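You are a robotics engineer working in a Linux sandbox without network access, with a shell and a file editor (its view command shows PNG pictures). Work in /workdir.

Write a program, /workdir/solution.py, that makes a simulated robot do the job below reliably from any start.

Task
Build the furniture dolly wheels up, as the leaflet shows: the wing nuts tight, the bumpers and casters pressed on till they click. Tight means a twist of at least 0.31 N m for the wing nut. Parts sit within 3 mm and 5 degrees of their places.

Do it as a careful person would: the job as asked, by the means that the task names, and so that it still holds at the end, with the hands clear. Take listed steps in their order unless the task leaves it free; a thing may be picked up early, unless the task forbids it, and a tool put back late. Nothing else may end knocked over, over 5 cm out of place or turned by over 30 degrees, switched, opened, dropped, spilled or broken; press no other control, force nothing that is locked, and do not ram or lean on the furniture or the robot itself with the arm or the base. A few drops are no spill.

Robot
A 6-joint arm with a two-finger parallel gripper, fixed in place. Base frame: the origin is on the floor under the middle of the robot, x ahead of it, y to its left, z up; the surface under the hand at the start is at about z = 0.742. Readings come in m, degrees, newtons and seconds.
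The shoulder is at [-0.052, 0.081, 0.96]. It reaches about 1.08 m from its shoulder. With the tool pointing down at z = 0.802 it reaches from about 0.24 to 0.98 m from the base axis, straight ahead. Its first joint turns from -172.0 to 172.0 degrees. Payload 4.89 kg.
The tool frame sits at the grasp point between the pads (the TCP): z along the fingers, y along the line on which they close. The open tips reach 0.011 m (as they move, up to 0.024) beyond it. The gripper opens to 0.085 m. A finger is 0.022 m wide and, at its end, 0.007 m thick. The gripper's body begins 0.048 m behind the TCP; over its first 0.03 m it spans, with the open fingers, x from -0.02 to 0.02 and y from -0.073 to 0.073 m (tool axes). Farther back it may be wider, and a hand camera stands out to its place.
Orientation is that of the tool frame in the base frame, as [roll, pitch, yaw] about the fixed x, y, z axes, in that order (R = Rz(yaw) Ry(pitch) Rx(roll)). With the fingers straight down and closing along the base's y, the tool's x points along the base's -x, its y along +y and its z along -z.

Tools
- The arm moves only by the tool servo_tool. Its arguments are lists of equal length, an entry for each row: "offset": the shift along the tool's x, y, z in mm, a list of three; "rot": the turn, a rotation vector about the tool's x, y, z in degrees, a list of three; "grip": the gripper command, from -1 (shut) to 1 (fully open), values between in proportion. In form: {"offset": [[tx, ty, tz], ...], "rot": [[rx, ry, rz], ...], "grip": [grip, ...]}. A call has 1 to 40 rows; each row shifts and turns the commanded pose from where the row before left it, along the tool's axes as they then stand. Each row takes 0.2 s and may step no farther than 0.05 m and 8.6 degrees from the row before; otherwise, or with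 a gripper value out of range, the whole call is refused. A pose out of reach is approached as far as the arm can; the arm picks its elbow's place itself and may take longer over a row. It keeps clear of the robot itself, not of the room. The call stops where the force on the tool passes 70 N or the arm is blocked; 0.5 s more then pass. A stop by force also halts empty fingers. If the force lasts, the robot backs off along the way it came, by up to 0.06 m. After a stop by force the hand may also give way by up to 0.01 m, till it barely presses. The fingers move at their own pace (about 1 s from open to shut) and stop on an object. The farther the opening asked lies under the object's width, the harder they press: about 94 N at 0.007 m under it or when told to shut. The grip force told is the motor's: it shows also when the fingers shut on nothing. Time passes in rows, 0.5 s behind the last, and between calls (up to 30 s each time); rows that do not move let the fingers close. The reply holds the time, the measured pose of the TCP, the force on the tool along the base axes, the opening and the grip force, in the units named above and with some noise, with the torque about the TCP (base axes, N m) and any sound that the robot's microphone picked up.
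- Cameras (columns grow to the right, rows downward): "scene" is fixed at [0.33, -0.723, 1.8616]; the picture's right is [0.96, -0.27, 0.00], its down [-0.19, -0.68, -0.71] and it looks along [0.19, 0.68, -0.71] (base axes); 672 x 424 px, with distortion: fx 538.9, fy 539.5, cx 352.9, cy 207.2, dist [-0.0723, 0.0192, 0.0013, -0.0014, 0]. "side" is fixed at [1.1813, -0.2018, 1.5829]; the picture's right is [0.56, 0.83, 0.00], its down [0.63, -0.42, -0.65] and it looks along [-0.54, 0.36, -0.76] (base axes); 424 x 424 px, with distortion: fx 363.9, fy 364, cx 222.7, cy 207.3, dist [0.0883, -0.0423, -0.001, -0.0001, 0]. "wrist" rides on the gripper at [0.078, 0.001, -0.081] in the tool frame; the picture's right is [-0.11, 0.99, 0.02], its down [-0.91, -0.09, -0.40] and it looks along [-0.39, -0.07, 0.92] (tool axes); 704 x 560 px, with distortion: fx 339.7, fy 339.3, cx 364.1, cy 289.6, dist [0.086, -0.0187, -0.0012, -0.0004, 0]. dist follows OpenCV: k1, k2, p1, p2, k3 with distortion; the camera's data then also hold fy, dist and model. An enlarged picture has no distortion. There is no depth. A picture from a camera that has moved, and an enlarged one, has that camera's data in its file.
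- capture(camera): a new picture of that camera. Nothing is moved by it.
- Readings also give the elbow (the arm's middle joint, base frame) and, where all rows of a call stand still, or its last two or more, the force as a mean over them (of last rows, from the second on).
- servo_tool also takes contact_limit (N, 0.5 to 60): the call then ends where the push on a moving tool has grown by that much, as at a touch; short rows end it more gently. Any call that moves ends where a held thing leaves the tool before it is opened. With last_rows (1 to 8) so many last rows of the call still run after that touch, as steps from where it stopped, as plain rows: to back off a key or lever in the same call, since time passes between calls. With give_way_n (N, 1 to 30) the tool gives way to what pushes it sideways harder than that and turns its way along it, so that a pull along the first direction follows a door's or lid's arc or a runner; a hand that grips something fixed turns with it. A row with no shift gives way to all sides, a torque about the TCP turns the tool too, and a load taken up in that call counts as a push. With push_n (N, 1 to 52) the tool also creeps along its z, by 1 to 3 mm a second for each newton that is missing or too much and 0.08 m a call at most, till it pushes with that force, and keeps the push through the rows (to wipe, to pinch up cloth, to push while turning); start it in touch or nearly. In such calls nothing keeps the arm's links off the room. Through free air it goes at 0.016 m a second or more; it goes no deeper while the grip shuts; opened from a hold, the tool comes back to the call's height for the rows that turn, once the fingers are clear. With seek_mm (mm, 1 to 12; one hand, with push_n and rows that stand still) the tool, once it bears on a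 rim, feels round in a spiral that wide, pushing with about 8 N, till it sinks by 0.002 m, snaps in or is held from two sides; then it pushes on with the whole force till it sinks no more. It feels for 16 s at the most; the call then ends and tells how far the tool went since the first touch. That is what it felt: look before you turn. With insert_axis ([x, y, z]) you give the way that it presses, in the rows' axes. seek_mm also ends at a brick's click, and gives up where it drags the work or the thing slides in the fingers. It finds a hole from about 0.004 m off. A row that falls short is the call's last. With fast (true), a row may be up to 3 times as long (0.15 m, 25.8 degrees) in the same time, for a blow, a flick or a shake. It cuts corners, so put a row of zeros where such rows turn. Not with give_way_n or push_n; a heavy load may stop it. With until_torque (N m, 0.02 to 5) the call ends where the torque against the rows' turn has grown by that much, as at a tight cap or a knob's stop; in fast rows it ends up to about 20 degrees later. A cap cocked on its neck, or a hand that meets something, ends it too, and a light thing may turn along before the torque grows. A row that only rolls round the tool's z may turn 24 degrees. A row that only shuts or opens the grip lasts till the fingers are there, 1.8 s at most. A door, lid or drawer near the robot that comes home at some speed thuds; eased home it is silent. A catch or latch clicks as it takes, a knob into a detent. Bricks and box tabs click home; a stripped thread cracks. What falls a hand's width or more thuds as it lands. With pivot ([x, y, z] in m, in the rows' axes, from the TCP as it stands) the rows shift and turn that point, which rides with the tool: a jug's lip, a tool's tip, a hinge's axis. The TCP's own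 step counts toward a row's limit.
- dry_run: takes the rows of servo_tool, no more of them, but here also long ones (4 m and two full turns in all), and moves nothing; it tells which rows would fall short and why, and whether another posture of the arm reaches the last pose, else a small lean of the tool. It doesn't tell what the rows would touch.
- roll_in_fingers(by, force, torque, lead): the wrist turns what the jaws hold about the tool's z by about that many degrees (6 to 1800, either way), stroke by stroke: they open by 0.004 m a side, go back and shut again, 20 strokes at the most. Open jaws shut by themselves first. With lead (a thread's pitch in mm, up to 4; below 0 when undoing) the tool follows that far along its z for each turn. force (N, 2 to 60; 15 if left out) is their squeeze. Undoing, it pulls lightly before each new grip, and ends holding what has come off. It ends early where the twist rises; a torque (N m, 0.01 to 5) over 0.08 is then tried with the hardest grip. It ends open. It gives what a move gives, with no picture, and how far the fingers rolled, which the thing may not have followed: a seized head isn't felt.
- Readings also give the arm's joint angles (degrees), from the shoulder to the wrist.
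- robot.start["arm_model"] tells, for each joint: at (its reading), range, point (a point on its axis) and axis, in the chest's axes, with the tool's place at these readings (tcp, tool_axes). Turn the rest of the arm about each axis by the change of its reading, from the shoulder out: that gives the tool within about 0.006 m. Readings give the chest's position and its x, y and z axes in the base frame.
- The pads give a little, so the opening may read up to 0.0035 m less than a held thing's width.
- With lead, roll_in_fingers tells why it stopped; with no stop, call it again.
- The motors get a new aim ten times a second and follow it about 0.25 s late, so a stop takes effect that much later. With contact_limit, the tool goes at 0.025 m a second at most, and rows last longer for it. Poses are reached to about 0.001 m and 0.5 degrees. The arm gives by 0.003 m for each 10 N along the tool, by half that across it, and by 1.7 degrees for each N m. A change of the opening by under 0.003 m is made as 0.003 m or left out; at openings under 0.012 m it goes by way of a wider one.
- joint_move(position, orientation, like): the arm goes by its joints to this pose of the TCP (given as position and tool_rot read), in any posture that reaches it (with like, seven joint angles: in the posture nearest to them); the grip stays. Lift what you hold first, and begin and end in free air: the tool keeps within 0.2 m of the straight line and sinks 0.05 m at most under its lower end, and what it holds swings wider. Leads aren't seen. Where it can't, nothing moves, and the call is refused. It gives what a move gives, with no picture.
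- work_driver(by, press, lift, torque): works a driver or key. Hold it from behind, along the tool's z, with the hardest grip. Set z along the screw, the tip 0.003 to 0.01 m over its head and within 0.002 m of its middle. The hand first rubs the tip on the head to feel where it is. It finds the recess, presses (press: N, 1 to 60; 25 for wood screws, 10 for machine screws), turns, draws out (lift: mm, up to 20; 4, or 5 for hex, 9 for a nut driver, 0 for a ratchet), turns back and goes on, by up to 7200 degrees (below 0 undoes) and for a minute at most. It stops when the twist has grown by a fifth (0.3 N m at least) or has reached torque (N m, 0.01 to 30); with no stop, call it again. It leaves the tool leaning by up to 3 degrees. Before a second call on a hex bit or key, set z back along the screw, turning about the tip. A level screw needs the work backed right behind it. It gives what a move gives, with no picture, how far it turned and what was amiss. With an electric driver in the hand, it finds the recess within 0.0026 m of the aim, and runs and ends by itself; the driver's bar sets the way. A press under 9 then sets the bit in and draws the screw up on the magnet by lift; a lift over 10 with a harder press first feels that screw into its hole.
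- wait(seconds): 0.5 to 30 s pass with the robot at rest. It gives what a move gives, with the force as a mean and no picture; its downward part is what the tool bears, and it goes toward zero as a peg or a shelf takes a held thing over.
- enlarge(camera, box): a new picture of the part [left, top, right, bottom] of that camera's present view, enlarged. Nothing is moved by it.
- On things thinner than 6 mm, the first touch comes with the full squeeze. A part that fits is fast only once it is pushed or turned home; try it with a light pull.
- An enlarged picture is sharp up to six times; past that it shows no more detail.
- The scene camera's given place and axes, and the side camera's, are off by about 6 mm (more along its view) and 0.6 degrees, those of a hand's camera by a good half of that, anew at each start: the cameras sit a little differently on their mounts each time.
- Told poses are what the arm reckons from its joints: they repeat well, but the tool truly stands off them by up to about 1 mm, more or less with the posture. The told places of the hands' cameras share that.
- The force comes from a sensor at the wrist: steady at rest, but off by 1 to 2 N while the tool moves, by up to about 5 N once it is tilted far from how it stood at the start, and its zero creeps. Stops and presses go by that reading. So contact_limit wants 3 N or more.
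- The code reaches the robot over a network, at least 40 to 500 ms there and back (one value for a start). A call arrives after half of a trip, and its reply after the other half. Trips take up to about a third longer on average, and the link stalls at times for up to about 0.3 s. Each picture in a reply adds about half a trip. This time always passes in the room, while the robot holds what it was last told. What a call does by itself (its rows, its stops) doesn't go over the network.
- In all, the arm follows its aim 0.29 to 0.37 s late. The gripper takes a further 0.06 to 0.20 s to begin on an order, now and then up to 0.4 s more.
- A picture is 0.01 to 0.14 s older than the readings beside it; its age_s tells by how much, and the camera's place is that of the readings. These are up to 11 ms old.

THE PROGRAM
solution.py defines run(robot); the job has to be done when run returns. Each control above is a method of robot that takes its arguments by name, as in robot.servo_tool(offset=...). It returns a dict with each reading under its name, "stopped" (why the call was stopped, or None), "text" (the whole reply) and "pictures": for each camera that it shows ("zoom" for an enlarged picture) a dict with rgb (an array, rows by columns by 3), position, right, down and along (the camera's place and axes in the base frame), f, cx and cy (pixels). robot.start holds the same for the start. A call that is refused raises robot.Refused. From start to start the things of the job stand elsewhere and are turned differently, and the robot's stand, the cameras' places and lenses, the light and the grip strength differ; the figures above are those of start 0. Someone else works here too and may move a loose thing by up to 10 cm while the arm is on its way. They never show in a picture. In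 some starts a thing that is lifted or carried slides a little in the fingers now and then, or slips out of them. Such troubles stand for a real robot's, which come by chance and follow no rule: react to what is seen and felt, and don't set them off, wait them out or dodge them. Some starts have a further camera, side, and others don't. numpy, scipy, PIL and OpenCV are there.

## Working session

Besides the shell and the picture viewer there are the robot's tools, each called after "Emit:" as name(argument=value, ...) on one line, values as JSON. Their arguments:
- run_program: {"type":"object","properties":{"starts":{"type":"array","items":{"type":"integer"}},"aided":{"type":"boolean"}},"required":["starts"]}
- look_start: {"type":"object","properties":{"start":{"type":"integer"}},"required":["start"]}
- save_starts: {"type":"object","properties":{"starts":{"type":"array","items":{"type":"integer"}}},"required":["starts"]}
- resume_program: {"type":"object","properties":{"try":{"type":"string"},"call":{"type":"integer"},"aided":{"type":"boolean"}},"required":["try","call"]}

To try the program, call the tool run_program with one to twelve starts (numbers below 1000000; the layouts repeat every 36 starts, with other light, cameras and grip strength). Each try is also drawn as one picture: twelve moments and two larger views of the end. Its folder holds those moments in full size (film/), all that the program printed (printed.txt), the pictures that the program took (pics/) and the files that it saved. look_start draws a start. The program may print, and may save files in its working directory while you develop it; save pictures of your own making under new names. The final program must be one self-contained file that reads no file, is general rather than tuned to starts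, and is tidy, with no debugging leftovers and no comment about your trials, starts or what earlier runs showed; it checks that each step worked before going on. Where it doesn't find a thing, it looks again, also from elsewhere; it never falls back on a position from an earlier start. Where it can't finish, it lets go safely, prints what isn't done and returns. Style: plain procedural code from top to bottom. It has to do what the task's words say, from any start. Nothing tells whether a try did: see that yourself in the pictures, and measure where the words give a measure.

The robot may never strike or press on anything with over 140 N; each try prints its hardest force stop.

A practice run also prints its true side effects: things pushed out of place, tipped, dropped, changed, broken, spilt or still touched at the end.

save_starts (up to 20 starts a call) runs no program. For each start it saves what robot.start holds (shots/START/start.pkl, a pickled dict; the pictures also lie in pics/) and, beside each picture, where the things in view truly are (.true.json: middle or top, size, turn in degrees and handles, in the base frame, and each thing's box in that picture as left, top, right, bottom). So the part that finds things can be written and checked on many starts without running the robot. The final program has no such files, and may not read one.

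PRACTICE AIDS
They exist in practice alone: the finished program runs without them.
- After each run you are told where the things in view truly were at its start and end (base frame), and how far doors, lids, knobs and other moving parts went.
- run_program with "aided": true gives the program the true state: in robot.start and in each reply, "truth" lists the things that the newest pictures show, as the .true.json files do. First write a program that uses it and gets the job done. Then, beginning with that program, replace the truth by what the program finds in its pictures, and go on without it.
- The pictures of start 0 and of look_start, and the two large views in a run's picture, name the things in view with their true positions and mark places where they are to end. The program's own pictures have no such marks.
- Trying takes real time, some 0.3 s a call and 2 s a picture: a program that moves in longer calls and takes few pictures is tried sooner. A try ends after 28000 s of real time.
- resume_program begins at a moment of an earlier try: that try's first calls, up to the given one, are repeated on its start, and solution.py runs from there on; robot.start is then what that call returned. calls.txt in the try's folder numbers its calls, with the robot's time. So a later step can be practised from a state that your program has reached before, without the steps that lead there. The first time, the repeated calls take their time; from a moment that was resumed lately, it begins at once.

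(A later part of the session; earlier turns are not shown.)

```bash
cd /workdir && cat src/f_survey.py
```

```text
# ---------------------------------------------------------------- what stands on the table
# world["loose"] lists the parts that are still to be fitted, each with its kind, pose T and score;
# world["built"] lists (kind, pose on the deck) of those that are in place.

def things(skip=None):
    """(shape name, pose) of everything known, but for one loose part."""
    return ([(name, world[name]) for name in ("deck", "rack", "leaflet") if name in world]
            + [(kind, world["deck"] @ T) for kind, T in world["built"]]
            + [(part["kind"], part["T"]) for part in world["loose"] if part is not skip])


def cloud(name, T):
    return apply(T, shapes[name]["cloud"])


def centre(name, T):
    return apply(T, shapes[name]["middle"])


def screened(view, point, radius, others):
    """The view, knowing that these other things may stand between the camera and what lies round point."""
    ray = unit(at(eye_of(view)) - point)
    near = [(shapes[name]["planes"], T) for name, T in others if name not in ("deck", "rack")
            and norm(np.cross(centre(name, T) - point, ray)) < radius + shapes[name]["radius"]]
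    return dict(view, screens=view["screens"] + near)


def ground(point):
    """The height of what lies under a point: the table, the rack, the deck or a batten on it."""
    s = world["scale"]
    x, y, _ = apply(inv(world["deck"]), point) / s
    height = DECK_TOP if abs(x) < 194 and abs(y) < 129 else 0
    if any(kind == "batten" and abs(x) < 152 and abs(y - T[1, 3] / s) < 22 for kind, T in world["built"]):
        height = BATTEN_TOP
    if "rack" in world:
        x, y, _ = apply(inv(world["rack"]), point) / s
        if -111 < x < 96 and abs(y) < 158:
            height = RACK_BAR if x < -45 else RACK_BOARD
    return world["level"] + height * s


def settle(kind, T, eye):
    """A pose found at the table's level, slid along the line of sight up onto what it lies on."""
    middle = centre(kind, T)
    for height in np.array([BATTEN_TOP, RACK_BAR, DECK_TOP, RACK_BOARD]) * world["scale"]:
        way = (eye - middle) / (eye[2] - middle[2]) * height
        if abs(ground(middle + way) - world["level"] - height) < 1:
            return shift(*way) @ T
    return T


def holders(kind):
    """The poses in which this kind of part may stand ready: on the rack or, a caster, loose in a socket."""
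    if kind not in ("washer", "caster"):
        return []
    x, z = (0, RACK_POST) if kind == "washer" else (RACK_HOLES, RACK_BAR)
    poses = [world["rack"] @ shift(*np.array([x, y, z]) * world["scale"]) for y in RACK_ROW if "rack" in world]
    return poses + [world["deck"] @ seat for seat in free_seats(kind) if kind == "caster" and not free_seats("nut")]


def rest_poses(kind, place, yaws=None):
    """The ways in which a part lies on a level top, with its middle over place."""
    faces = [np.eye(4)]
    if kind == "caster":
        faces = [shift(0, 0, 16.5 * world["scale"]) @ ry(-1) @ rx(side * 93) for side in (1, -1)]
    yaws = yaws or {"batten": range(0, 180, 2), "nut": range(0, 180, 12), "caster": range(0, 360, 10)}.get(kind, [0])
    poses = [rz(yaw) @ face for face in faces for yaw in yaws]
    return [shift(*place) @ shift(*-centre(kind, T)[:2], 0) @ T for T in poses]


def upturned(kind, T):
    return T @ turned(np.eye(4), [180, 0, 0], shapes[kind]["middle"])


def shown(kind, T):
    """The name of the shape that shows: a caster that stands has its stem in a hole."""
    return "caster head" if kind == "caster" and T[2, 2] > 0.98 else kind


def pin_down(name, guesses, within, others=()):
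    """Enlarges a thing that has about one of the guessed poses; gives its pose, the score and the view."""
    shape, lean, middle = shapes[name], 2 * name.startswith("caster"), centre(name, guesses[0])
    view = look(np.vstack([cloud(name, T)[::5] for T in guesses]), within + 3)
    view = screened(view, middle, shape["radius"] + within, others)
    starts = search(shape, guesses, view, within, 2 + lean) or guesses[:1]
    T, score = max((fit(shape, T, [view], (3, 3, 0, lean, lean, 8)) for T in starts), key=lambda result: result[1])
    return T, score * exposure(shape, T, view), view


def missing(kind):
    """How many parts of a kind are not surely accounted for."""
    known = [name for name, _ in world["built"]] + [part["kind"] for part in world["loose"] if part["score"] > SURE]
    return len(SEATS[kind]) - known.count(kind)


def add_part(kind, T, score, askew=False):
    """Lists a part that was seen, unless a better seen thing has its place."""
    def overlaps(name, other):
        if askew:
            return name == kind and norm(centre(name, other) - centre(kind, T)) < 8
        return min(apart(cloud(name, other), centre(kind, T)).min(), apart(cloud(kind, T), centre(name, other)).min()) < 6

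    rivals = [part for part in world["loose"] if overlaps(part["kind"], part["T"])]
    taken = any((name != "batten" or kind == name) and overlaps(name, world["deck"] @ seat) for name, seat in world["built"])
    if score < LIKELY or taken or any(part["score"] >= score for part in rivals):
        return None
    log("found", kind, at(inv(world["deck"]) @ T), T[2, 2], score)  #D
    part = dict(kind=kind, T=T, score=score, askew=askew)
    forget(*rivals)
    world["loose"].append(part)
    return part


def add_built(kind, T):
    world["built"].append((kind, T))
    shapes["dolly"] = joined(shapes["dolly"], shapes[shown(kind, T)], T, {"bumper": 0.3, "batten": 0.5}.get(kind, 0))


def forget(*parts):
    world["loose"] = [part for part in world["loose"] if not any(part is other for other in parts)]


def lose(part):
    """Strikes a part off the list, and notes where to look for it first."""
    forget(part)
    world.update(lost=(part["kind"], centre(part["kind"], part["T"])), empty=[])


def landmarks(kind):
    """The well-known things that may hide a part of this kind, or be taken for one."""
    return ([(part["kind"], part["T"]) for part in world["loose"] if part["score"] > SURE]
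            + [(name, T) for name, T in things() if name == "leaflet"]
            + [(name, world["deck"] @ T) for name, T in world["built"] if name != "batten" or kind == "batten"])


def spot(kind, view, middle, within):
    """Looks for parts of a kind that lie level round middle in the present view."""
    shape, eye, others = shapes[kind], at(eye_of(view)), landmarks(kind)
    view = screened(view, middle, 1.5 * within + shape["radius"], others)
    for T in search(shape, rest_poses(kind, np.r_[middle[:2], world["level"]]), view, within, 3, 25):
        if kind == "batten":
            T = settle(kind, T, eye)
            add_part(kind, *pin_down(kind, [T @ rz(yaw / 2) for yaw in range(-4, 5)], 25)[:2])
        elif fit(shape, T, [view], (3, 3, 0, 0, 0, 8))[1] > LIKELY - 0.12:
            rest = settle(kind, T, eye)
            place = np.r_[centre(kind, rest)[:2], world["level"] + rest[2, 3] - T[2, 3]]
            if not any(apart(place, at(seat)) < 12 for seat in holders(kind)):
                add_part(kind, *pin_down(kind, rest_poses(kind, place), 8, others)[:2])
        if missing(kind) <= 0:
            break


def any_poses(kind, middle, eye):
    """A part turned every way about middle."""
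    if kind == "batten":
        poses = [rz(yaw) @ ry(pitch) @ rx(roll)
                 for yaw in range(0, 180, 2) for pitch in (-6, 0, 6) for roll in (0, 20, -20, 45, -45, 90, -90, 180)]
    else:
        facing = turn(between(UP, eye - middle) * unit(np.cross(UP, eye - middle)))
        spins = [facing @ rz(spin) for spin in range(0, 360, 15)]
        sides = [ry(lean) @ rz(side) for lean in range(0, 61 if kind == "washer" else 181, 15)
                 for side in np.arange(0, {"nut": 180, "caster": 360}.get(kind, 1), 15 / (np.sin(np.radians(lean)) + 0.01))]
        poses = [spin @ side for side in sides for spin in spins]
    return [shift(*middle - centre(kind, T)) @ T for T in poses]


def hunt(kind, view, middle, within, rises):
    """Fits of a part that lies any way round middle, or so much higher: (pose, score), the best first."""
    shape, eye, others, found = shapes[kind], at(eye_of(view)), landmarks(kind), []
    view, size = screened(view, middle, 1.5 * within + shape["radius"], others), min(shape["radius"], 50)
    for rise in rises:
        point = middle + (eye - middle) * rise / (eye[2] - middle[2])
        for T in search(shape, any_poses(kind, point, eye), view, within, 30, cell=size / 20):
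            for reach in (size / 8, 2.5, 1.5):
                T, score = fit(shape, T, [view], (8, 8, 30, 15, 15, 15), reach)
                if score < 0.25:
                    break
            if kind != "washer" or abs(T[:3, 2] @ unit(eye - at(T))) > 0.4:    # edge-on, any line looks like one
                found.append((T, score * exposure(shape, T, view)))
    return sorted(found, key=lambda result: -result[1])


def peer(place, distance, aside=0):
    """Brings the open hand over a place, so that the camera looks down on it."""
    set_fingers(OPEN)
    others = obstacles()
    for tilt, more in itertools.product((0, 12, 25, 38, 50), (0, 50, 100)):
        T = hand(place, outward(place), tilt) @ shift(-45, aside, -distance - more)
        if clearance(T, OPEN, others) > 15:
            return travel(T)


def fit_freely(kind, T, views, reach):
    """Fits a part, any way up, to several views; a pose that is sunk into the table scores nothing."""
    shape = shapes[kind]
    for span in (reach, 2.0):
        T, score = fit(shape, T, views, (8, 8, 8, 10, 10, 10), span)
    return T, score * (cloud(kind, T)[:, 2].min() > world["level"] - 4) * max(exposure(shape, T, view) for view in views)


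def polish(kind, T, score, views):
    """Hops from a fit to better ones nearby, as long as there are any."""
    size, before = min(shapes[kind]["radius"], 40), 0
    hops = [shift(*way * size * axis) for axis in np.eye(3) for way in (0.2, -0.2, 0.5, -0.5)]
    hops += [turned(np.eye(4), angle * axis, shapes[kind]["middle"]) for axis in np.eye(3)
             for angle in (20, -20, 45, -45, 90, -90, 180)]
    while before + 0.01 < score < 0.88:
        before = score
        T, score = max([(T, score)] + [fit_freely(kind, T @ hop, views, size / 5) for hop in hops], key=lambda result: result[1])
    return T, score


def inspect(kind, middle):
    """Looks closely, from two sides, where a part seems to be; lists it, however it lies."""
    shape, views = shapes[kind], []
    distance, depth = 85 + shape["radius"], round(15 + shape["radius"] / 4)
    for side in (-0.45, 0.45):
        peer(middle, distance, side * distance)
        views.append(screened(look(middle, shape["radius"] + 25), middle, shape["radius"] + 20, landmarks(kind)))
    lean = 2 * (kind == "caster")
    level = [fit(shape, T, views, (3, 3, 0, lean, lean, 8)) for view in views
             for T in search(shape, rest_poses(kind, np.r_[middle[:2], ground(middle)]), view, 25)]
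    best, score = max(level, key=lambda result: result[1], default=(None, 0))
    askew, free = False, []
    for view, other in (views, views[::-1]) if score < 0.85 else ():
        for T, _ in hunt(kind, view, middle, 25, (-0.4 * depth, 0.6 * depth))[:8]:
            ray = unit(centre(kind, T) - at(eye_of(view)))
            T = max((shift(*way * ray) @ T for way in range(-depth, depth + 1)), key=lambda P: agreement(shape, P, [other]))
            free.append(fit_freely(kind, T, views, 3))
    free.sort(key=lambda result: -result[1])
    for T, both in (polish(kind, *result, views) for result in free[:1] if result[1] > LIKELY):
        if both > score + 0.06:
            best, score, askew = T, both, True
    log("inspect", kind, at(inv(world["deck"]) @ shift(*middle)), score, askew, best is not None and best[:3].round(2).tolist())  #D
    least = FAIR + {"batten": 0.1, "bumper": -0.1}.get(kind, 0)    # long edges abound; large circles do not
    if score < least or not add_part(kind, best, max(score, SURE + 0.01), askew and shown(kind, best) == kind):
        world["empty"].append((kind, middle))


def follow_up(kind, leads):
    """Inspects the doubtful parts and the likeliest leads (pose, score), till no part of the kind is missing."""
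    doubtful, looks = [part for part in world["loose"] if part["kind"] == kind and part["score"] <= SURE], 5
    forget(*doubtful)
    for T, score in sorted(leads + [(part["T"], part["score"]) for part in doubtful], key=lambda lead: -lead[1]):
        middle = centre(kind, T)
        settled = world["empty"] + [(name, centre(name, other)) for name, other in things()]
        fresh = all(name != kind or apart(middle, place) > 20 for name, place in settled)
        if missing(kind) > 0 and looks and score > 0.4 and fresh and on_bench(middle):
            log("lead", kind, score)  #D
            looks -= 1
            inspect(kind, middle)


def on_bench(point, margin=0):
    """Whether a point lies where the parts of this job are laid out."""
    return (abs(apply(inv(world["bench"]), point)[:2] - [0, 75]) < [700 + margin, 350 + margin]).all()


def heights_round(place):
    """How high over the table the middle of a stray part may be."""
    return (15, 45, 75) if apart(place, at(world["deck"])) < 320 else (18,)


def look_round(kind, place, within=140):
    """Looks from above for a part near a place."""
    middle, before = np.r_[place[:2], world["level"]], missing(kind)
    peer(middle, 220)
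    spot_in_holders(kind)
    view = look() if kind == "batten" else look(middle, within + 40)
    if missing(kind) >= before:
        spot(kind, view, middle, within)
    follow_up(kind, hunt(kind, view, middle, within, heights_round(middle)) if missing(kind) >= max(before, 1) else [])


def spot_in_holders(kind):
    yaws = range(0, 360, 10) if kind == "caster" else [0]
    for seat in holders(kind):
        if in_sight(sight(arm["T"]), cloud(kind, seat)).all():
            add_part(kind, *pin_down(shown(kind, seat), [seat @ rz(yaw) for yaw in yaws], 5)[:2])


def find_rack(view):
    guesses = [shift(*at(view["tool"])[:2], world["level"]) @ rz(yaw) for yaw in range(0, 360, 2)]
    turns = [rz(flip + yaw / 2) for flip in (0, 180) for yaw in range(-4, 5)]
    found = [pin_down("rack", [T @ R for R in turns], 30) for T in search(shapes["rack"], guesses, view, 320, 3)]
    T, score, _ = max(found, key=lambda result: result[1], default=(None, 0, None))
    log("rack", score)  #D
    if score > world["rack score"]:
        world["rack"], world["rack score"] = T, score


def find_leaflet():
    """The leaflet is a bright board that leans back, somewhere behind the deck."""
    views = []
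    for x in (-120, 120):
        go(hand(apply(world["deck"], [x, -20, 430]), bearing(world["deck"][:3, 1]), 28), rest=2)
        views.append(look())
    places = apply(world["deck"], np.mgrid[-300:301:7, 130:420:5, 0:1].reshape(3, -1).T)
    brightness = [np.log(smoothed(view, 1.2)[..., 0]) for view in views]
    results = []
    for yaw, lean in itertools.product(range(-30, 31, 2), (25, 29, 33)):
        T, contrast, rims = placed(world["deck"], np.zeros(3)) @ rz(yaw), 0, []
        for grow in (-5, 7):
            corners = np.array([(x * (207 + grow), 0, 148 + z * (148 + grow)) for x, z in CORNERS])
            rims.append(apply(T @ rx(-lean), np.linspace(corners, np.roll(corners, -1, 0), 9)[1:-1].reshape(-1, 3)))
        for view, picture in zip(views, brightness):
            inside, outside = (cv2.remap(picture, pixels(view, places[:, None] + rim).astype(np.float32), None,
                                         cv2.INTER_LINEAR, borderMode=cv2.BORDER_REPLICATE) for rim in rims)
            contrast += np.clip(inside - outside, -0.25, 0.25).mean(1) / len(views)
        results.append((contrast.max(), placed(T, places[contrast.argmax()])))
    contrast, T = max(results, key=lambda result: result[0])
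    log("leaflet", contrast, at(inv(world["deck"]) @ T), bearing((inv(world["deck"]) @ T)[:3, 0]))  #D
    if contrast > 0.05:
        world["leaflet"] = T


def survey(places, kinds, thorough=False):
    """Scans the table, patch by patch, from places high over the bench. A thorough scan is for parts that lie askew."""
    stations = [drawn_in(hand(place, outward(place)), 0) for place in apply(world["bench"], places)]
    stations = [T for T in stations if clearance(T, OPEN, obstacles()) > 25]
    square, leads = 100 * np.c_[np.array(CORNERS + ((0, 0),)), np.zeros(5)], {kind: [] for kind in kinds}

    def best_for(middle):
        return max(stations, key=lambda T: (in_sight(sight(T), middle + square).sum(), -apart(middle, at(T))))

    patches = [(middle, best_for(middle)) for middle in at(world["deck"]) + np.mgrid[-900:901:150, -900:901:150, 0:1].reshape(3, -1).T
               if 300 < apart(middle, arm["base"]) < 1200 and on_bench(middle, 60)]
    world["rack score"] = min(world["rack score"], FAIR)
    for station in stations:
        if all(missing(kind) <= 0 for kind in kinds):
            break
        set_fingers(OPEN)
        travel(station)
        view = look()
        if missing("washer") + missing("caster") > 0:
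            find_rack(view)
            spot_in_holders("caster")
            spot_in_holders("washer")
        areas = [(at(station), 300, ["batten"])]
        areas += [(middle, 95, ["caster", "nut", "washer", "bumper"]) for middle, best in patches if best is station]
        for middle, within, sought in areas:
            wanted, middle = [kind for kind in sought if kind in kinds and missing(kind) > 0], np.r_[middle[:2], world["level"]]
            patch = look(middle, within + 40) if wanted and within < 100 else view
            for kind in wanted:
                if thorough:
                    leads[kind] += hunt(kind, patch, middle, within, heights_round(middle))[:6]
                else:
                    spot(kind, patch, middle, within)
        for kind in kinds if thorough else ():
            follow_up(kind, [lead for lead in leads[kind] if lead[1] > FAIR])
    for kind in kinds:
        follow_up(kind, leads[kind])
```

```bash
cd /workdir && cat src/g_plan.py
```

```text
# ---------------------------------------------------------------- keeping clear of things

def obstacles(skip=None):
    """Points all over everything known, but for one loose part."""
    return np.vstack([cloud(name, T) for name, T in things(skip)])


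def hand_boxes(opening):
    """The hand, with its camera and some room to spare behind the fingers, as boxes in the tool frame."""
    x, y, z = at(arm["mount"])
    return finger_boxes(opening) + [(-22, 22, -45, 45, -80, -46), (-44, 44, -46, 46, -305, -75),
                                    (30, x + 34, y - 22, y + 22, -155, z + 8), (-70, -30, -26, 26, -145, -78)]


def clearance(T, opening, others, load=False, floor=0.0):
    """How far the hand and wrist (and their load, if asked) stay from the other things and from a floor over the table."""
    if not in_reach(T):
        return -99.0
    boxes, held = np.array(hand_boxes(opening), float), load and arm["held"]
    low, high = boxes[:, 0::2], boxes[:, 1::2]
    (swing, _, _, _), (out, up) = posture(T)
    joints = apply(shift(*arm["base"]) @ rz(swing), [(out, 0, up), (out, arm["aside"] / 2, up), (out, arm["aside"], up)])
    carried = cloud(held["kind"], T @ held["grip"]) if held else joints
    lowest = min(joints[0, 2] - WRIST, carried[:, 2].min(), np.minimum(low * T[2, :3], high * T[2, :3]).sum(1).min() + T[2, 3])
    least = min(40.0, lowest - world["level"] - floor)
    points = others[others[:, 2] > lowest - least]
    least = min(least, norm(points[points[:, 2] > joints[0, 2] - WRIST - 40, None] - joints, axis=2).min(initial=999) - WRIST)
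    local = apply(inv(T), points)
    local = local[((local > low.min(0) - least) & (local < high.max(0) + least)).all(1), None]
    least = min(least, norm(np.maximum(np.maximum(low - local, local - high), 0), axis=2).min(initial=999))
    if held:
        near = points[((points > carried.min(0) - least) & (points < carried.max(0) + least)).all(1)]
        least = min(least, shapes[held["kind"]]["tree"].query(apply(inv(T @ held["grip"]), near))[0].min(initial=999) - 2)
    return least


def drawn_in(T, distance):
    """T brought toward the robot by a distance, and further if it is out of reach."""
    inward = -unit((at(T) - arm["base"]) * [1, 1, 0])
    poses = [shift(*(distance + more) * inward) @ T for more in range(0, 300, 5)]
    return next((P for P in poses if in_reach(P)), poses[0])


def route(A, B, others):
    """The lowest way from A to B that clears the things, as a list of stops; or None.

    Between its ends it stays higher than loose parts reach, as they may have been moved.
    """
    here, there = (clearance(end, arm["gap"], others, True) for end in (A, B))
    ends = (A, min(0.7 * here, here - 2)), (B, max(0.7 * there, 0))

    def free(T, wanted):
        close = [room for end, room in ends if apart(at(T), at(end)) < 15 and norm((T - end)[:3, :3]) < 0.1]
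        floor = 0 if min(apart(at(T), at(A)), apart(at(T), at(B))) < 40 else 28
        return clearance(T, arm["gap"], others, True, floor) > min([wanted] + close)

    ways = sorted(itertools.product((0, 120), (0, 120), (-999, 0, 25, 55, 90, 140, 220, 320)), key=lambda w: sum(w[:2]) + max(w[2], -1))
    for wanted, (inward, then, rise) in itertools.product((14, 5), ways):
        height = min(max(A[2, 3], B[2, 3]) + rise, max(A[2, 3], B[2, 3], world["level"] + 400))
        first, last = (raised(T, max(0, height - T[2, 3])) for T in (A, B))
        stops = [drawn_in(first, 0), drawn_in(first, inward), drawn_in(last, then), drawn_in(last, 0), B]
        stops = [T for before, T in zip([A] + stops, stops) if norm(T - before) > 1e-6] or [B]
        if all(free(T, wanted) for before, stop in zip([A] + stops, stops) for T in path(before, stop, 15, 5)):
            return stops
    return None


def travel(T):
    stops = route(arm["aim"], T, obstacles())
    if stops is None:
        log("no route", clearance(arm["aim"], arm["gap"], obstacles(), True), clearance(T, arm["gap"], obstacles(), True))  #D
        raise Setback("the hand has no free way")
    go(*stops)


def backed(T, distance):
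    return T @ shift(0, 0, -distance)


def elbow_room(T, opening, others):
    """The room round the fingers at T and on the way there; they may come close to what lies under them."""
    here = clearance(T, opening, others)
    if here < 0.3 or not in_reach(raised(T, 30)):
        return -1.0
    return min([here + 4] + [clearance(P, opening, others) for P in (raised(T, 5), raised(T, 25), backed(T, 30), backed(T, HOVER))])


def awkwardness(T):
    """A cost that grows as the hand leans and as its camera is turned away from the robot's side."""
    (_, pitch, side, roll), _ = posture(T)
    return between(T[:3, 2], -UP) / 10 + (roll / 110) ** 2 + (side / 45) ** 4


# ---------------------------------------------------------------- choosing a grip

def pinch(point, heading, tilt, width, past):
    """A grip whose fingertips reach past a point."""
    return backed(hand(point, heading, tilt), tip_depth(width) - past)


def low_pinch(point, heading, tilt, width):
    """A grip on an upright line through point; the pads' lowest corner comes down to that point's height."""
    side, corner = np.copysign(1, tilt), min(11.0, 1.5 / np.tan(np.radians(abs(tilt)) + 1e-6))
    return hand(apply(shift(*point) @ rz(heading), [-side * corner, 0, 0]), heading, tilt) @ shift(-11 * side, 0, -tip_depth(width))


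def lies_flat(part):
    """Whether a washer lies on a top, with no room for the fingertips under its rim."""
    return part["kind"] == "washer" and part["T"][2, 3] - ground(at(part["T"])) < 4


def grips(part):
    """The ways to take a part: (tool pose in the part's frame, width, cost, whether it can be fitted so)."""
    kind, s, product = part["kind"], world["scale"], itertools.product
    around, tilts = range(0, 360, 15), (0, 12, -12, 24, -24, 36, 44)
    if kind == "bumper":
        return [(low_pinch([0, 0, 3], heading, tilt, 44 * s), 44 * s, 0, True) for heading, tilt in product(around, tilts)]
    if kind == "batten":
        sides = ((0, 40 * s), (90, 24 * s), (180, 40 * s), (-90, 24 * s))
        return [(turned(low_pinch([x, 0, 5], heading, tilt, width), [roll, 0, 0], 12 * s * UP), width, abs(x) / 15, roll == 0)
                for (roll, width), x, heading, tilt in product(sides, (0, 25, -25, 60, -60), (0, 180), tilts)]
    if lies_flat(part):    # only the pads' corners catch its rim, and not just anywhere: each try takes it at a new place
        return [(low_pinch([0, 0, 0.6], heading, tilt, 30 * s), 30 * s,
                 (36 - abs(tilt)) ** 2 / 50 + abs(wrap(heading - 17 * len(world["tried"]), 45)) / 2, True)
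                for heading, tilt in product(range(0, 360, 5), (36, -33, 22, -22, 12))]
    if kind == "washer":
        return [(pinch([0, 0, 0], heading, tilt, 30 * s, 4), 30 * s, 0, True) for heading, tilt in product(around, tilts)]
    if kind == "nut":
        by_hub = [(low_pinch([0, 0, 2.5], heading + skew, tilt, 19 * s), 19 * s, abs(skew) / 10, tilt == 0)
                  for heading, skew, tilt in product((0, 180), (0, 18, -18), tilts)]
        by_wings = [(low_pinch([0, 0, 9 * s], heading, tilt, 42 * s), 42 * s, 1, False)
                    for heading, tilt in product((90, -90), tilts)]
        return by_hub + by_wings
    by_fork = [(pinch(np.array([5, 0, 28]) * s, heading, tilt, 28 * s, 10), 28 * s, min(abs(tilt) / 5, 8), True)
               for heading, tilt in product((0, 180), range(-105, 106, 21))]
    on_side = [rx(-90 * side) @ rz(90 * side) for side in (1, -1)]    # z: the side that lies up; x: along the stem
    slants = ((0, 18), (0, 8), (180, 12), (180, 24), (180, 36), (180, 44))
    by_disc = [(side @ rx(lean) @ pinch([0.5 + abs(lean) / 13, 0, 0], heading, tilt, 32 * s, 7 - abs(lean) / 10), 32 * s,
                abs(lean) / 10, False)
               for side, lean, (heading, tilt) in product(on_side, (0, 13, -13, 26, -26), slants)]
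    by_stem = [(side @ rx(lean) @ pinch([14 + 0.3 * tilt * (heading == 0), 0, 0], heading, tilt, 10 * s, 5), 10 * s, 2, False)
               for side, lean, (heading, tilt) in product(on_side, range(-84, 85, 14), slants + ((0, 30),))]
    by_wheel = [(shift(*np.array(AXLE) * s) @ ry(skew) @ side @ pinch([0, 0, 0], heading, tilt, 50 * s, past), 50 * s,
                 abs(skew - 15) / 20 + 8 - past, heading == 0 and past == 8)
                for side, skew, heading, tilt, past in product(on_side, (-5, 10, 25, 38), (0, 180), tilts, (8, 1))]
    return by_stem + (by_fork if abs(part["T"][2, 1]) < 0.7 else by_disc + by_wheel)


def rough_grips(part):
    """Level pinches across whatever a part offers as it lies; they only serve to move it."""
    points, found = apply(part["T"], shapes[part["kind"]]["points"]), []
    for heading in () if lies_flat(part) else bearing(part["T"][:3, 0]) + np.arange(0, 360, 10):
        local = apply(rz(-heading), points)
        left, right = (local[side * local[:, 1] > (side * local[:, 1]).max() - 0.7].mean(0) for side in (1, -1))
        width, slant = np.ptp(local[:, 1]), between(left - right, np.array([0, 1, 0]))
        waist = min(left[2], right[2])
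        low = max(np.clip(local[:, 2].min() + 1, waist - 6, waist - 4), ground(points.mean(0)) + 0.8)
        for along, tilt in itertools.product((0, 6, -6), (0, 20, -20, 35, -35, -50)) if width < 70 and slant < 25 else ():
            point = apply(rz(heading), [(left[0] + right[0]) / 2 + along, (left[1] + right[1]) / 2, low])
            found.append((inv(part["T"]) @ low_pinch(point, heading, tilt, width), width, 3 + slant / 5 + abs(along) / 2, False))
    return found


def table_room(point):
    """How far a point lies inside the part of the table on which things were seen to stand."""
    return cv2.pointPolygonTest(world["table"], tuple(point[:2]), True)


def free_spots(part):
    """Rest poses for a part on bare bits of the table that the hand reaches with ease."""
    kind, others, spots = part["kind"], KDTree(obstacles(part)[:, :2]), []
    poses = rest_poses(kind, np.zeros(3), range(0, 360, 20))
    outlines = np.array([cloud(kind, T)[::15, :2] for T in poses])
    for place in apply(world["bench"], np.mgrid[-600:601:30, -240:241:30, 0:1].reshape(3, -1).T):
        inside = table_room(place) - 0.7 * shapes[kind]["radius"]
        if 450 < apart(place, arm["base"]) < 850 and inside > 10 and others.query(place[:2])[0] > 30:
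            rooms = others.query(outlines + place[:2])[0].min(1)
            cost = apart(place, at(part["T"])) - 15 * np.minimum(rooms, 45).mean() - 2 * min(inside, 60)
            spots.append((cost, len(spots), [shift(*place) @ T for T, room in zip(poses, rooms) if room > 8]))
    return [T for _, _, choice in sorted(spot for spot in spots if spot[2])[:7:3] for T in choice]


def tipped(kind, spots, grip):
    """(pose, cost) just over the spots, tipped where a hand in this grip would lean too far.

    A part that is tipped a little topples back; one that is tipped far has at least been turned part of the way.
    """
    options = []
    for T in spots:
        fingers = (T @ grip)[:3, 2]
        axis = unit(np.cross(fingers, -UP) + 1e-4 * T[:3, 0])
        if kind == "batten":
            axis = T[:3, 0] * np.sign(axis @ T[:3, 0])
        for excess in {max(0, between(fingers, -UP) - limit) for limit in (75, 63, 50, 33)}:
            P = turned(T, excess * axis, centre(kind, T))
            P = raised(P, cloud(kind, T)[:, 2].min() - cloud(kind, P)[:, 2].min())
            options += [(raised(P, 2 + gap), excess / 6 + max(0, excess - 45) / 2 + gap / 2) for gap in (0, 5, 13, 22)]
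    return options


def goals(kind, grip, seat):
    """Where a part may go in this grip: (pose on the deck, cost). A lying caster may be stood up in any free socket."""
    if kind == "batten":
        return [(seat @ rz(yaw), 0) for yaw in (0, 180)]
    if kind == "caster" and grip[2, 2] < -0.99:
        return [(seat, 0)]
    seats = free_seats(kind) if kind == "caster" else [seat]
    return [(T @ rz(yaw), 3 * (apart(at(T), at(seat)) > 1)) for T in seats for yaw in range(0, 360, 10)]


def best_goal(options, grip, opening, others):
    """Of the (pose, cost) options for a part held so, the one that is easiest on the hand (or None), and its cost."""
    best, least = None, np.inf
    for cost, _, T in sorted((cost + awkwardness(T @ grip), k, T) for k, (T, cost) in enumerate(options)):
        if cost >= least:
            break
        room = elbow_room(T @ grip, opening, others)
        if room > 1.5 and cost + max(0, 6 - room) < least:
            best, least = T, cost + max(0, 6 - room)
    return best, least


def stop_short(kind, grip, width):
    """How far over its seat a part is let go: the fingers may reach below it, and a caster must not click in askew."""
    if kind == "caster":
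        return 0.0 if grip[2, 2] < -0.99 else 4.0
    tips = apply(grip, [(x, y * (width / 2 + 7), tip_depth(width)) for x in (11, -11) for y in (1, -1)])
    return max(0.0, 2.0 - tips[:, 2].min())


def tried(T):
    """How often the hand has been in about this pose since it last took a part."""
    return sum(norm((T - before) * [30, 30, 30, 1]) < 12 for before in world["tried"])


def plan_move(part, seat=None):
    """How to take a part, and where to: onto the seat, or else to a spot where it can be taken better; or None."""
    kind, others, options, spots = part["kind"], obstacles(part), [], None
    faces = rest_poses(kind, np.zeros(3), [0])
    for (grip, width, cost, fits), spare in itertools.product(grips(part) + rough_grips(part), (14, 7)):
        T, fits = part["T"] @ grip, fits and seat is not None and not part["askew"]
        if T[2, 2] < -0.55 and in_reach(T, 12):
            detour = 0 if fits else 12 + max(0, min(between((face @ grip)[:3, 2], -UP) for face in faces) - 40) / 5
            options.append((cost + awkwardness(T) + detour + 2 * (spare < 14), len(options), grip, width, fits, spare))
    best, weighed = None, 0
    for cost, _, grip, width, fits, spare in sorted(options):
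        if best and (cost >= best["cost"] or weighed > 40):
            break
        room = elbow_room(part["T"] @ grip, width + spare, others)
        cost += 1.5 * max(0, 6 - room) + 10 * tried(part["T"] @ grip)
        if room < 1 or best and cost >= best["cost"]:
            continue
        if fits:
            short = stop_short(kind, grip, width)
            ends = [(raised(world["deck"] @ T, short), extra) for T, extra in goals(kind, grip, seat)]
            goal, _ = best_goal(ends, grip, width + 12, others)
            goal = None if goal is None else inv(world["deck"]) @ raised(goal, -short)
        else:
            spots, weighed = spots or free_spots(part), weighed + 1
            goal, effort = best_goal(tipped(kind, spots, grip), grip, width + 12, others)
            cost += max(0, effort - 12)
        if goal is not None and not (best and cost >= best["cost"]):
            best = dict(cost=cost, grip=grip, width=width, opening=width + spare, room=room, seat=goal if fits else None)
    return best


def plan_drag(part):
    """How the shut fingertips, set on its top, can draw a part out of a nook into the open; or None."""
    points, others = cloud(part["kind"], part["T"]), obstacles(part)
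    crown = points[points[:, 2] > points[:, 2].max() - 4]
    top = np.r_[min(crown, key=lambda point: apart(point, points.mean(0)))[:2], points[:, 2].max()]
    walls = KDTree(others[others[:, 2] > points[:, 2].min() + 2.5])

    def crowding(way, reach):
        return np.mean(np.maximum(0, reach - walls.query(points + way)[0]) ** 2)

    ways = [apply(rz(angle), [length, 0, 0]) for angle in range(0, 360, 10) for length in (20, 40, 60)]
    ways = [way for way in ways if crowding(way, 30) < 0.8 * crowding(0, 30) and table_room(top + way) > 25
            and all(crowding(share * way, 5) < 1.3 * crowding(0, 5) + 0.05 for share in np.linspace(0.1, 1, 7))]
    poses = [low_pinch(top, heading, tilt, 0) for heading in range(0, 360, 15) for tilt in (0, 15, -15, 35, -35)]
    poses = [T for T in sorted(poses, key=awkwardness) if not tried(T) and elbow_room(T, 0, others) > 1]
    for way, T in itertools.product(sorted(ways, key=lambda way: crowding(way, 30) + norm(way) / 4)[:20], poses):
        if all(elbow_room(shift(*share * way) @ T, 0, others) > 1 for share in (1, 0.7, 0.35)):
            return dict(grip=inv(part["T"]) @ T, way=way)
    return None
```

```bash
cd /workdir && cat src/h_work.py
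```

```text
# ---------------------------------------------------------------- taking and putting down

def confirm(part, views):
    """Looks at a part again from where the hand is; with earlier views its height and lean are fitted too."""
    kind, name = part["kind"], shown(part["kind"], part["T"])
    pivot = centre(name, part["T"])
    yaws = {"batten": (0, 1, -1), "nut": (0, 10, -10), "caster": (0, 6, -6)}.get(kind, (0,))
    if views:
        view = screened(look(cloud(name, part["T"]), 6), pivot, shapes[name]["radius"], things(part))
        T, _ = fit(shapes[name], part["T"], views + [view], (3, 3, 3, 3, 3, 5), 2.5)
        if abs(centre(name, T)[2] - pivot[2]) < 3.5 and between(T[2, :3], part["T"][2, :3]) < 4:
            T, _ = fit(shapes[name], part["T"], [view], (3, 3, 0, 0, 0, 5))
        score = agreement(shapes[name], T, [view])
    else:
        T, score, view = pin_down(name, [turned(part["T"], UP * yaw, pivot) for yaw in yaws], 10, things(part))
        score = agreement(shapes[name], T, [view])
    if kind == "bumper":
        over, better = fit(shapes[kind], upturned(kind, T), [view], (3, 3, 0, 0, 0, 0), 1)
        if better > max(score + 0.08, LIKELY):
            part.update(T=over, askew=over[2, 2] < 0.999)
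            raise Setback("the bumper lies the other way up")
    log("confirm", kind, at(T) - at(part["T"]), rotvec(T @ inv(part["T"])), score)  #D
    if score < LIKELY:
        lose(part)
        raise Setback("the %s is not where it was seen" % kind)
    if kind in ("bumper", "washer"):
        T = T @ rz(-bearing((inv(part["T"]) @ T)[:3, 0]))
    part.update(T=T, score=max(score, part["score"]))
    return views + [view]


def pick(part, plan):
    """Brings the open fingers round a part, looking at it twice on the way, shuts them and lifts it."""
    kind, grip, width = part["kind"], plan["grip"], plan["width"]
    travel(backed(part["T"] @ grip, HOVER))
    set_fingers(plan["opening"])
    views = confirm(part, [])
    above = apply(inv(grip), shapes[kind]["cloud"])[:, 2].min()
    go(backed(part["T"] @ grip, min(HOVER - 20, tip_depth(width) - above + 12)))
    confirm(part, views)
    if elbow_room(part["T"] @ grip, plan["opening"], obstacles(part)) < 0.3:
        raise Setback("there is no room for the fingers")
    lose(part)
    flat = lies_flat(part)
    touched = feel(part["T"] @ grip, 6, 5) or flat and feel(raised(arm["aim"], -6), 4, 1.5)
    if touched and norm(at(arm["T"]) - at(part["T"] @ grip)) > 2.5 + flat:
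        raise Setback("the fingers met something beside the %s" % kind)
    if flat:    # lightly at first: a full squeeze that finds no hold flips the washer away
        set_fingers(0.88 * width, loaded=True)
    if not flat or arm["squeeze"] > 1:
        set_fingers(0.88 * width - 3 if kind == "washer" else 0, loaded=True)
    log("gripped", kind, arm["gap"], width, arm["squeeze"], at(arm["T"]) - at(part["T"] @ grip))  #D
    if arm["squeeze"] < 2 or not (2 if plan["seat"] is None and kind != "washer" else width - 4) < arm["gap"] < width + 3:
        raise Setback("the fingers did not shut on the %s" % kind)
    shape, view = shapes[shown(kind, part["T"])], look(cloud(kind, part["T"]), 6)
    T = shift(*view["tool"][:3, 1] * (inv(grip) - inv(view["tool"]) @ part["T"])[1, 3]) @ part["T"]
    lean, skews = (3, (0, 9, -9, 18, -18)) if kind == "caster" or part["askew"] else (0, (0,))
    T, score = max((fit(shape, turned(T, UP * skew, at(T)), [view], (2, 2, 0, lean, lean, 5)) for skew in skews),
                   key=lambda result: result[1])
    seen, score = fit(shape, T, [view], (3, 1, 3, 3, 5, 5), axes=view["tool"])
    log("in hand", at(T) - at(part["T"]), rotvec(T @ inv(part["T"])), at(seen) - at(T), rotvec(seen @ inv(T)), score)  #D
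    if score < LIKELY:
        plan["seat"] = None
    arm["held"] = dict(part, grip=inv(view["tool"]) @ T, seen=inv(view["tool"]) @ seen, score=score, swing=0,
                       width=width, least=width - 5 if kind == "washer" else 1)
    hemmed = part["askew"] or shown(kind, T) != kind
    if hemmed and feel(raised(arm["aim"], 15), 6, 4):
        let_go()
        raise Setback("the %s is caught" % kind)
    del world["lost"]
    go(raised(view["tool"], 22 + STEM * hemmed), step=15)


def drag(part, plan):
    """Sets the shut fingertips lightly on a part and draws it along."""
    travel(backed(part["T"] @ plan["grip"], HOVER))
    confirm(part, [])
    set_fingers(0)
    lose(part)
    top = part["T"] @ plan["grip"]
    if feel(raised(top, 3), 6, 5) or not feel(raised(top, -6), 4, 1.5):
        raise Setback("the fingertips missed the %s" % part["kind"])
    send([raised(arm["aim"], -1.5)] * 2, loaded=True)
    go(shift(*plan["way"]) @ arm["aim"], step=4, loaded=True, contact_limit=10)
    log("dragged", at(arm["T"]) - at(top), plan["way"], arm["force"])  #D
    go(backed(arm["aim"], HOVER))


def swung(angle):
    """A caster turned about its axle; held by the wheel, its fork hangs so."""
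    return turned(np.eye(4), [0, angle, 0], shapes["caster"]["middle"])


def check_grip():
    """Sees whether the held part has slid in the fingers, and follows it."""
    held = arm["held"]
    kind, shape = held["kind"], shapes[held["kind"]]
    by_wheel = kind == "caster" and held["width"] > 40
    view = look(cloud(kind, arm["T"] @ held["grip"]), 10 + 10 * by_wheel)
    view["screens"] = view["screens"][:1]
    tool, slack, pads = view["tool"], (3, 1, 3, 3, 5, 5), [0, 0, tip_depth(held["width"]) - 6]

    def best(starts):
        return max((fit(shape, start, [view], slack, 2.5, tool) for start in starts), key=lambda result: result[1])

    swings = [swung(angle) for angle in (range(-40, 41, 4) if by_wheel else [0])]
    T, score = best(tool @ held["seen"] @ swing for swing in swings)
    if score < held["score"] - 0.12:
        other, _ = best(tool @ shift(x, 0, z) @ turned(held["seen"], [0, pitch, 0], pads) for x, z, pitch in
                        itertools.product((0, 3, -3, 6, -6, 10, -10), (0, 4, 8, -4), (0, 9, -9, 20, -20)))
        T, score = max(best(other @ swing for swing in swings), (T, score + 0.03), key=lambda result: result[1])
    # The distance from the lens is the least sure measure; take it so that the slide is the most nearly downward.
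    ray, moved = unit(centre(kind, T) - at(eye_of(view))), centre(kind, T) - centre(kind, tool @ held["seen"])
    doubt = 40 / shape["radius"]
    seen = inv(tool) @ shift(*-ray * np.clip(moved[:2] @ ray[:2] / (ray[:2] @ ray[:2]), -doubt, doubt)) @ T
    if kind in ("bumper", "washer"):
        seen = seen @ rz(-bearing((inv(held["seen"]) @ seen)[:3, 0]))
    if by_wheel:
        held["swing"] = rotvec(inv(held["seen"]) @ seen)[1]
        seen = seen @ swung(-held["swing"])
    slide = seen @ inv(held["seen"])
    log("check grip", at(seen) - at(held["seen"]), rotvec(slide), score, arm["gap"], held["swing"])  #D
    if score < LIKELY or abs(arm["gap"] - held["width"]) > 4.5:
        raise slipped() if arm["squeeze"] < 2 else Setback("the %s has turned in the fingers" % kind)
    if norm(centre(kind, seen) - centre(kind, held["seen"])) > 0.7 or norm(rotvec(slide)) > (0.4 if kind == "batten" else 2):
        held.update(grip=slide @ held["grip"], seen=seen)


def let_go():
    """Opens the fingers and backs out."""
    held, arm["held"] = arm["held"], None
    set_fingers(held["width"] + 12)
    go(backed(arm["aim"], HOVER))


def put_aside():
    """Lays the held part on a free spot and looks how it has come to lie."""
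    held = arm["held"]
    kind, grip = held["kind"], inv(held["grip"])
    spots = free_spots(dict(held, T=arm["T"] @ held["grip"]))
    goal, _ = best_goal(tipped(kind, spots, grip), grip, held["width"] + 12, obstacles())
    if goal is None:
        raise Setback("there is no room to lay the %s down" % kind)
    log("aside", at(inv(world["deck"]) @ goal), goal[2, :3], posture(goal @ grip)[0])  #D
    travel(raised(goal, 30) @ grip)
    feel(raised(goal, -2.5) @ grip, 4, 4)
    let_go()
    look_round(kind, at(goal), 80)


# ---------------------------------------------------------------- fitting the parts

def free_seats(kind):
    """The places that still lack this kind of part, as poses on the deck."""
    seats = [shift(*np.array(place) * world["scale"]) for place in SEATS[kind]]
    return [seat for seat in seats if not any(name == kind and apart(at(T), at(seat)) < 5 for name, T in world["built"])]


def check_deck():
    """Fits the dolly to what the camera sees from here; tells whether it is still about where it was."""
    view = screened(look(), at(world["deck"]), 300, [(part["kind"], part["T"]) for part in world["loose"]])
    T, score = fit(shapes["dolly"], world["deck"], [view], (3, 3, 1, 0.4, 0.4, 1.5), 5)
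    moved, near = T @ inv(world["deck"]), np.r_[at(arm["T"])[:2], world["level"] + BATTEN_TOP]
    log("check deck", apply(moved, near) - near, rotvec(moved), score)  #D
    if score > 0.6:    # the deck lies flat: what the fit lifts or tilts is the arm's error
        world["deck"] = shift(*(apply(moved, near) - near)[:2], 0) @ turned(world["deck"], rotvec(moved) * UP, near)
    return score > 0.6


def find_deck_again():
    """Looks for the deck round its last place: from above, then from higher up and farther round."""
    place = at(world["deck"])
    for height, within, widest in ((400, 160, 60), (560, 330, 90)):
        travel(drawn_in(hand(place + height * UP, outward(place)), 0))
        guesses = [world["deck"] @ rz(yaw) for yaw in range(-widest, widest + 1, 2)]
        found = [pin_down("dolly", [T @ rz(yaw / 2) for yaw in range(-3, 4)], 15)
                 for T in search(shapes["dolly"], guesses, look(), within) + [world["deck"]]]
        T, score, _ = max(found, key=lambda result: result[1])
        log("deck again", at(T) - at(world["deck"]), score)  #D
        if score > 0.6:
            world["deck"] = T
            return
    raise Setback("the deck is not to be seen")


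def line_up(seat):
    """Carries the held part over a seat, and measures the pin, bolts or socket that it is to go on."""
    held = arm["held"]
    kind, s = held["kind"], world["scale"]
    name, doubt = {"bumper": ("pin", 2.5), "caster": ("socket", 6)}.get(kind, ("bolt", 2.5))
    marks = [shift(seat[0, 3] + x * s, seat[1, 3], 0) for x in ((BOLT[0], -BOLT[0]) if kind == "batten" else (0,))]
    for again in (False, True):
        if again:
            find_deck_again()
        above, others = raised(world["deck"] @ seat, ENTRY[kind] * s + 20) @ inv(held["grip"]), obstacles()
        ahead = rz(bearing(above[:3, 1]) - 90)
        stands = [shift(*apply(ahead, way)) @ above for way in
                  ((0, 0, 0), (30, 0, 5), (0, 45, 10), (0, -45, 10), (55, 0, 30), (0, 55, 60), (0, -55, 60), (0, 0, 70))]
        stands = [T for T in stands if clearance(T, arm["gap"], others, load=True) > 8] or [above]
        points = np.vstack([cloud(name, world["deck"] @ mark @ shift(4 * x, 4 * y, 0)) for mark in marks for x, y in CORNERS])
        travel(max(stands, key=lambda T: in_sight(sight(T), points).mean()))
        check_grip()
        if not check_deck() and not again:
            continue
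        found = [pin_down(name, [world["deck"] @ mark], doubt + 0.5) for mark in marks]
        ways = [at(T) - at(world["deck"] @ mark) for mark, (T, score, _) in zip(marks, found) if score > LIKELY]
        log("marks", [(at(T) - at(world["deck"] @ mark)).round(1).tolist() + [round(float(score), 2)] for mark, (T, score, _) in zip(marks, found)])  #D
        if ways and norm(np.mean(ways, axis=0)) < doubt:
            world["deck"] = shift(*np.mean(ways, axis=0)) @ world["deck"]
            return


def wiggle(home, radius):
    """Bears lightly on the held part and moves it in a small circle over its home, so that it finds its way."""
    middle = raised(home, arm["T"][2, 3] - home[2, 3] - 2)
    send([shift(*apply(rz(angle), [radius, 0, 0])) @ middle for angle in range(0, 451, 30)] + [middle] * 2, loaded=True)


def slide_on(seat):
    """Lowers the held part onto a seat, as far as it goes without force."""
    held = arm["held"]
    kind, entry = held["kind"], ENTRY[held["kind"]] * world["scale"]
    for attempt in range(3):
        line_up(seat)
        T, short = world["deck"] @ seat, stop_short(kind, inv(held["grip"]), held["width"])
        home = T @ inv(held["grip"])
        over = shift(*apply(T, -entry * UP) - apply(T @ swung(held["swing"]), -entry * UP)) @ home
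        go(raised(over, entry + 18), raised(over, entry + 4))
        if held["swing"]:    # the stem's tip goes into the socket's mouth, and the caster is righted about it
            feel(raised(over, entry - 3), 8)
            log("tip in", at(arm["T"]) - at(over), arm["force"])  #D
            feel(raised(home, entry - 4), 10)
            log("righted", at(arm["T"]) - at(home), arm["force"])  #D
        for radius in (0, 0.9, 1.8):
            if radius:
                wiggle(home, radius)
            feel(raised(home, short - 1), 8 if kind in ("batten", "caster") else 5, 4 if kind == "batten" else 2)
            left = arm["T"][2, 3] - home[2, 3]
            log("slid on", at(arm["T"]) - at(home), entry, short, arm["force"])  #D
            if arm["clicked"] or left < (entry - 2 + 0.4 * (attempt + radius) if kind == "nut" else short + 2.5):
                return
        go(raised(arm["aim"], 1), loaded=True)
        if feel(raised(arm["aim"], entry + 17 - left), 6, 4):    # it does not come off again, so it has found its way
            feel(raised(home, left), 15)
            return
    raise Setback("the %s does not go on" % kind)


def press():
    """Presses straight down, harder and harder, till it has clicked, and eases off again."""
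    start = T = arm["aim"]
    send([start] * 3, loaded=True)
    zero = arm["force"]
    for wanted in (22, 34, 46, 54, 60, 64, 67):
        force = arm["force"] - zero
        T = shift(*0.15 * force[:2], -0.42 * (wanted - force[2])) @ T
        if arm["clicked"] or send(path(arm["aim"], T, 4) + [T] * 3, loaded=True)["stopped"]:
            break
        log("press", wanted, arm["force"] - zero, at(arm["T"]) - at(start), arm["clicked"])  #D
    go(placed(start, at(arm["T"])), step=8, loaded=True)


def press_bumper(T):
    """Presses on a bumper that sits on its pin, with the shut fingertips."""
    top = hand(at(T) + (16 * world["scale"] + tip_depth(0)) * UP, outward(at(T)))
    set_fingers(0)
    go(raised(top, 20))
    if feel(raised(top, -4), 5):
        press()


def press_caster(T):
    """Takes a caster that stands loose in its socket by the fork, turns it along the batten and presses it home."""
    s = world["scale"]
    home = placed(world["deck"], at(T))
    by_fork = [pinch(np.array([5, 0, 28]) * s, heading, 0, 28 * s, 10) for heading in (0, 180)]
    grip = min(by_fork, key=lambda G: max(abs(wrist_roll(P @ G)) for P in (T, home)))
    travel(backed(T @ grip, HOVER))
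    set_fingers(28 * s + 16)
    if feel(T @ grip, 6, 5) and norm(at(arm["T"]) - at(T @ grip)) > 2.5:
        raise Setback("the fingers met something beside the caster")
    set_fingers(0)
    if not -4 < arm["gap"] - 28 * s < 3:
        raise Setback("the fingers did not shut on the caster")
    rough = wrist_roll(T @ grip) - wrist_roll(home @ grip)
    angle = rough + wrap(rotvec(home @ grip @ inv(arm["aim"]))[2] - rough)
    send([turned(arm["aim"], a * UP, at(T)) for a in np.linspace(0, angle, int(abs(angle) / 7) + 2)])
    press()
    set_fingers(28 * s + 16)


def wrist_roll(T):
    return posture(T)[0][3]


def rolled(T, roll):
    return T @ rz(roll - wrist_roll(T))


def roll_rows(roll):
    """Rows that only roll the wrist, to this angle."""
    way = roll - wrist_roll(arm["aim"])
    return [arm["aim"] @ rz(angle) for angle in np.linspace(0, way, int(abs(way) / 23) + 2)[1:]]


def start_thread():
    """Turns the held nut, lightly pressed, about the bolt, so that the thread takes it."""
    start, axis = raised(arm["aim"], -2), at(arm["T"] @ arm["held"]["grip"])
    way = min(165 - wrist_roll(start), 200)
    angles = np.linspace(0, way, int(abs(way) / 7) + 2)
    send([raised(turned(start, -UP * angle, axis), -angle / 270) for angle in angles], loaded=True, until_torque=0.3)
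    log("thread", way, start[2, 3] + 2 - arm["T"][2, 3], arm["force"], arm["twist"])  #D


def screw_down(T, seat):
    """Spins a started nut down, with the fingers as a loose fork round its wings, and tightens it."""
    s = world["scale"]
    fork, wide = 19 * s + 4, 42 * s + 10
    low = hand(at(world["deck"] @ seat) + (tip_depth(fork) + 4 * s) * UP, bearing(T[:3, 0]))
    low = rolled(low, max(wrap(wrist_roll(low) + 101, 180) - 101, -160))
    go(raised(low, 45))
    set_fingers(wide)
    if feel(low, 6, 5):
        raise Setback("the fingers met something beside the nut")
    set_fingers(fork)
    for _ in range(18):
        if "torque" in (send(roll_rows(30), until_torque=0.2)["stopped"] or ""):
            tight = tighten()
            set_fingers(wide)
            return tight
        log("stroke", at(arm["T"]) - at(low), arm["force"], arm["twist"], arm["gap"], wrist_roll(arm["T"]))  #D
        rows = [arm["aim"]] + roll_rows(-160) + [rolled(low, -160)] * 2
        send(rows, [wide] * (len(rows) - 1) + [fork])
    set_fingers(wide)
    return False


def tighten():
    """Grips the nut and turns it in small steps till the twist is there, bearing down so that the deck stays put."""
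    start = arm["aim"] @ rz(-3)
    send([start] * 3)
    zero, twists = arm["twist"], [0.0]
    set_fingers(0, loaded=True)
    for angle in np.arange(0, min(165 - wrist_roll(start), 120), 3):
        send([raised(start @ rz(angle), -7)] * 3, loaded=True)
        twists.append(arm["twist"] - zero)
        log("tighten", angle, wrist_roll(arm["T"]), at(arm["T"]) - at(start), arm["force"], twists[-1], arm["gap"])  #D
        if min(twists[-2:]) > 1.7 * TIGHT:
            break
    send([arm["T"]] * 2, loaded=True)
    return min(twists[-2:]) > 1.7 * TIGHT


def on_seat(kind, seat):
    """Looks down on a seat; gives the pose of the part that is on it, or None."""
    name, place = shown(kind, seat), at(world["deck"] @ seat)
    travel(hand(place + (shapes[name]["cloud"][:, 2].max() + (130 if kind == "batten" else 60)) * UP, outward(place)))
    set_fingers(OPEN)
    if not check_deck():
        find_deck_again()
        raise Setback("the deck has moved")
    yaws = {"nut": range(0, 180, 12), "caster": range(0, 360, 10)}.get(kind, [0])
    home = raised(world["deck"] @ seat, {"nut": 4, "caster": 1, "bumper": 1}.get(kind, 0))
    others = [(other, T) for other, T in things() if apart(at(T), at(home)) > 5]
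    T, score, view = pin_down(name, [home @ rz(yaw) for yaw in yaws], 6, others)
    if kind == "nut":
        ray = centre(name, T) - at(eye_of(view))
        T = shift(*ray * ((at(home) - at(T))[:2] @ ray[:2]) / (ray[:2] @ ray[:2])) @ T
    if kind in ("nut", "caster"):
        T, score = fit(shapes[name], T, [view], (0.3, 0.3, 3, 1, 1, 5) if kind == "nut" else (3, 3, 0, 5, 5, 5))
    log("on seat", kind, at(T) - at(world["deck"] @ seat), rotvec(inv(home) @ T), score)  #D
    return T if score > LIKELY + 0.05 and apart(at(T), at(home)) < 3 and abs(T[2, 3] - home[2, 3]) < 8 else None


def fasten(kind):
    """Makes the part on the seat in work fast, and lists it as built; tells whether a part was there.

    A caster that has only been stood up in another socket is listed as loose, and so is a bumper that has to come off.
    """
    seat = world["in work"]
    for _ in range(4):
        T = on_seat(kind, seat)
        if T is None:
            return False
        if apart(at(seat), at(free_seats(kind)[0])) > 1 and not arm["clicked"]:
            return bool(add_part(kind, T, 1.0))
        fast = {"bumper": arm["clicked"], "caster": arm["clicked"], "nut": world["tight"]}.get(kind, True)
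        if fast and T[2, 3] - (world["deck"] @ seat)[2, 3] < 3:
            add_built(kind, placed(inv(world["deck"]) @ T, at(seat)))
            return True
        if kind == "bumper":
            press_bumper(T)
        elif kind == "nut":
            world["tight"] = screw_down(T, seat)
        else:
            press_caster(T)
        go(backed(arm["aim"], HOVER))
    if kind == "bumper" and add_part(kind, upturned(kind, T), 1.0, True):    # upside down, it does not click
        return True
    raise Setback("the %s does not go home" % kind)
```

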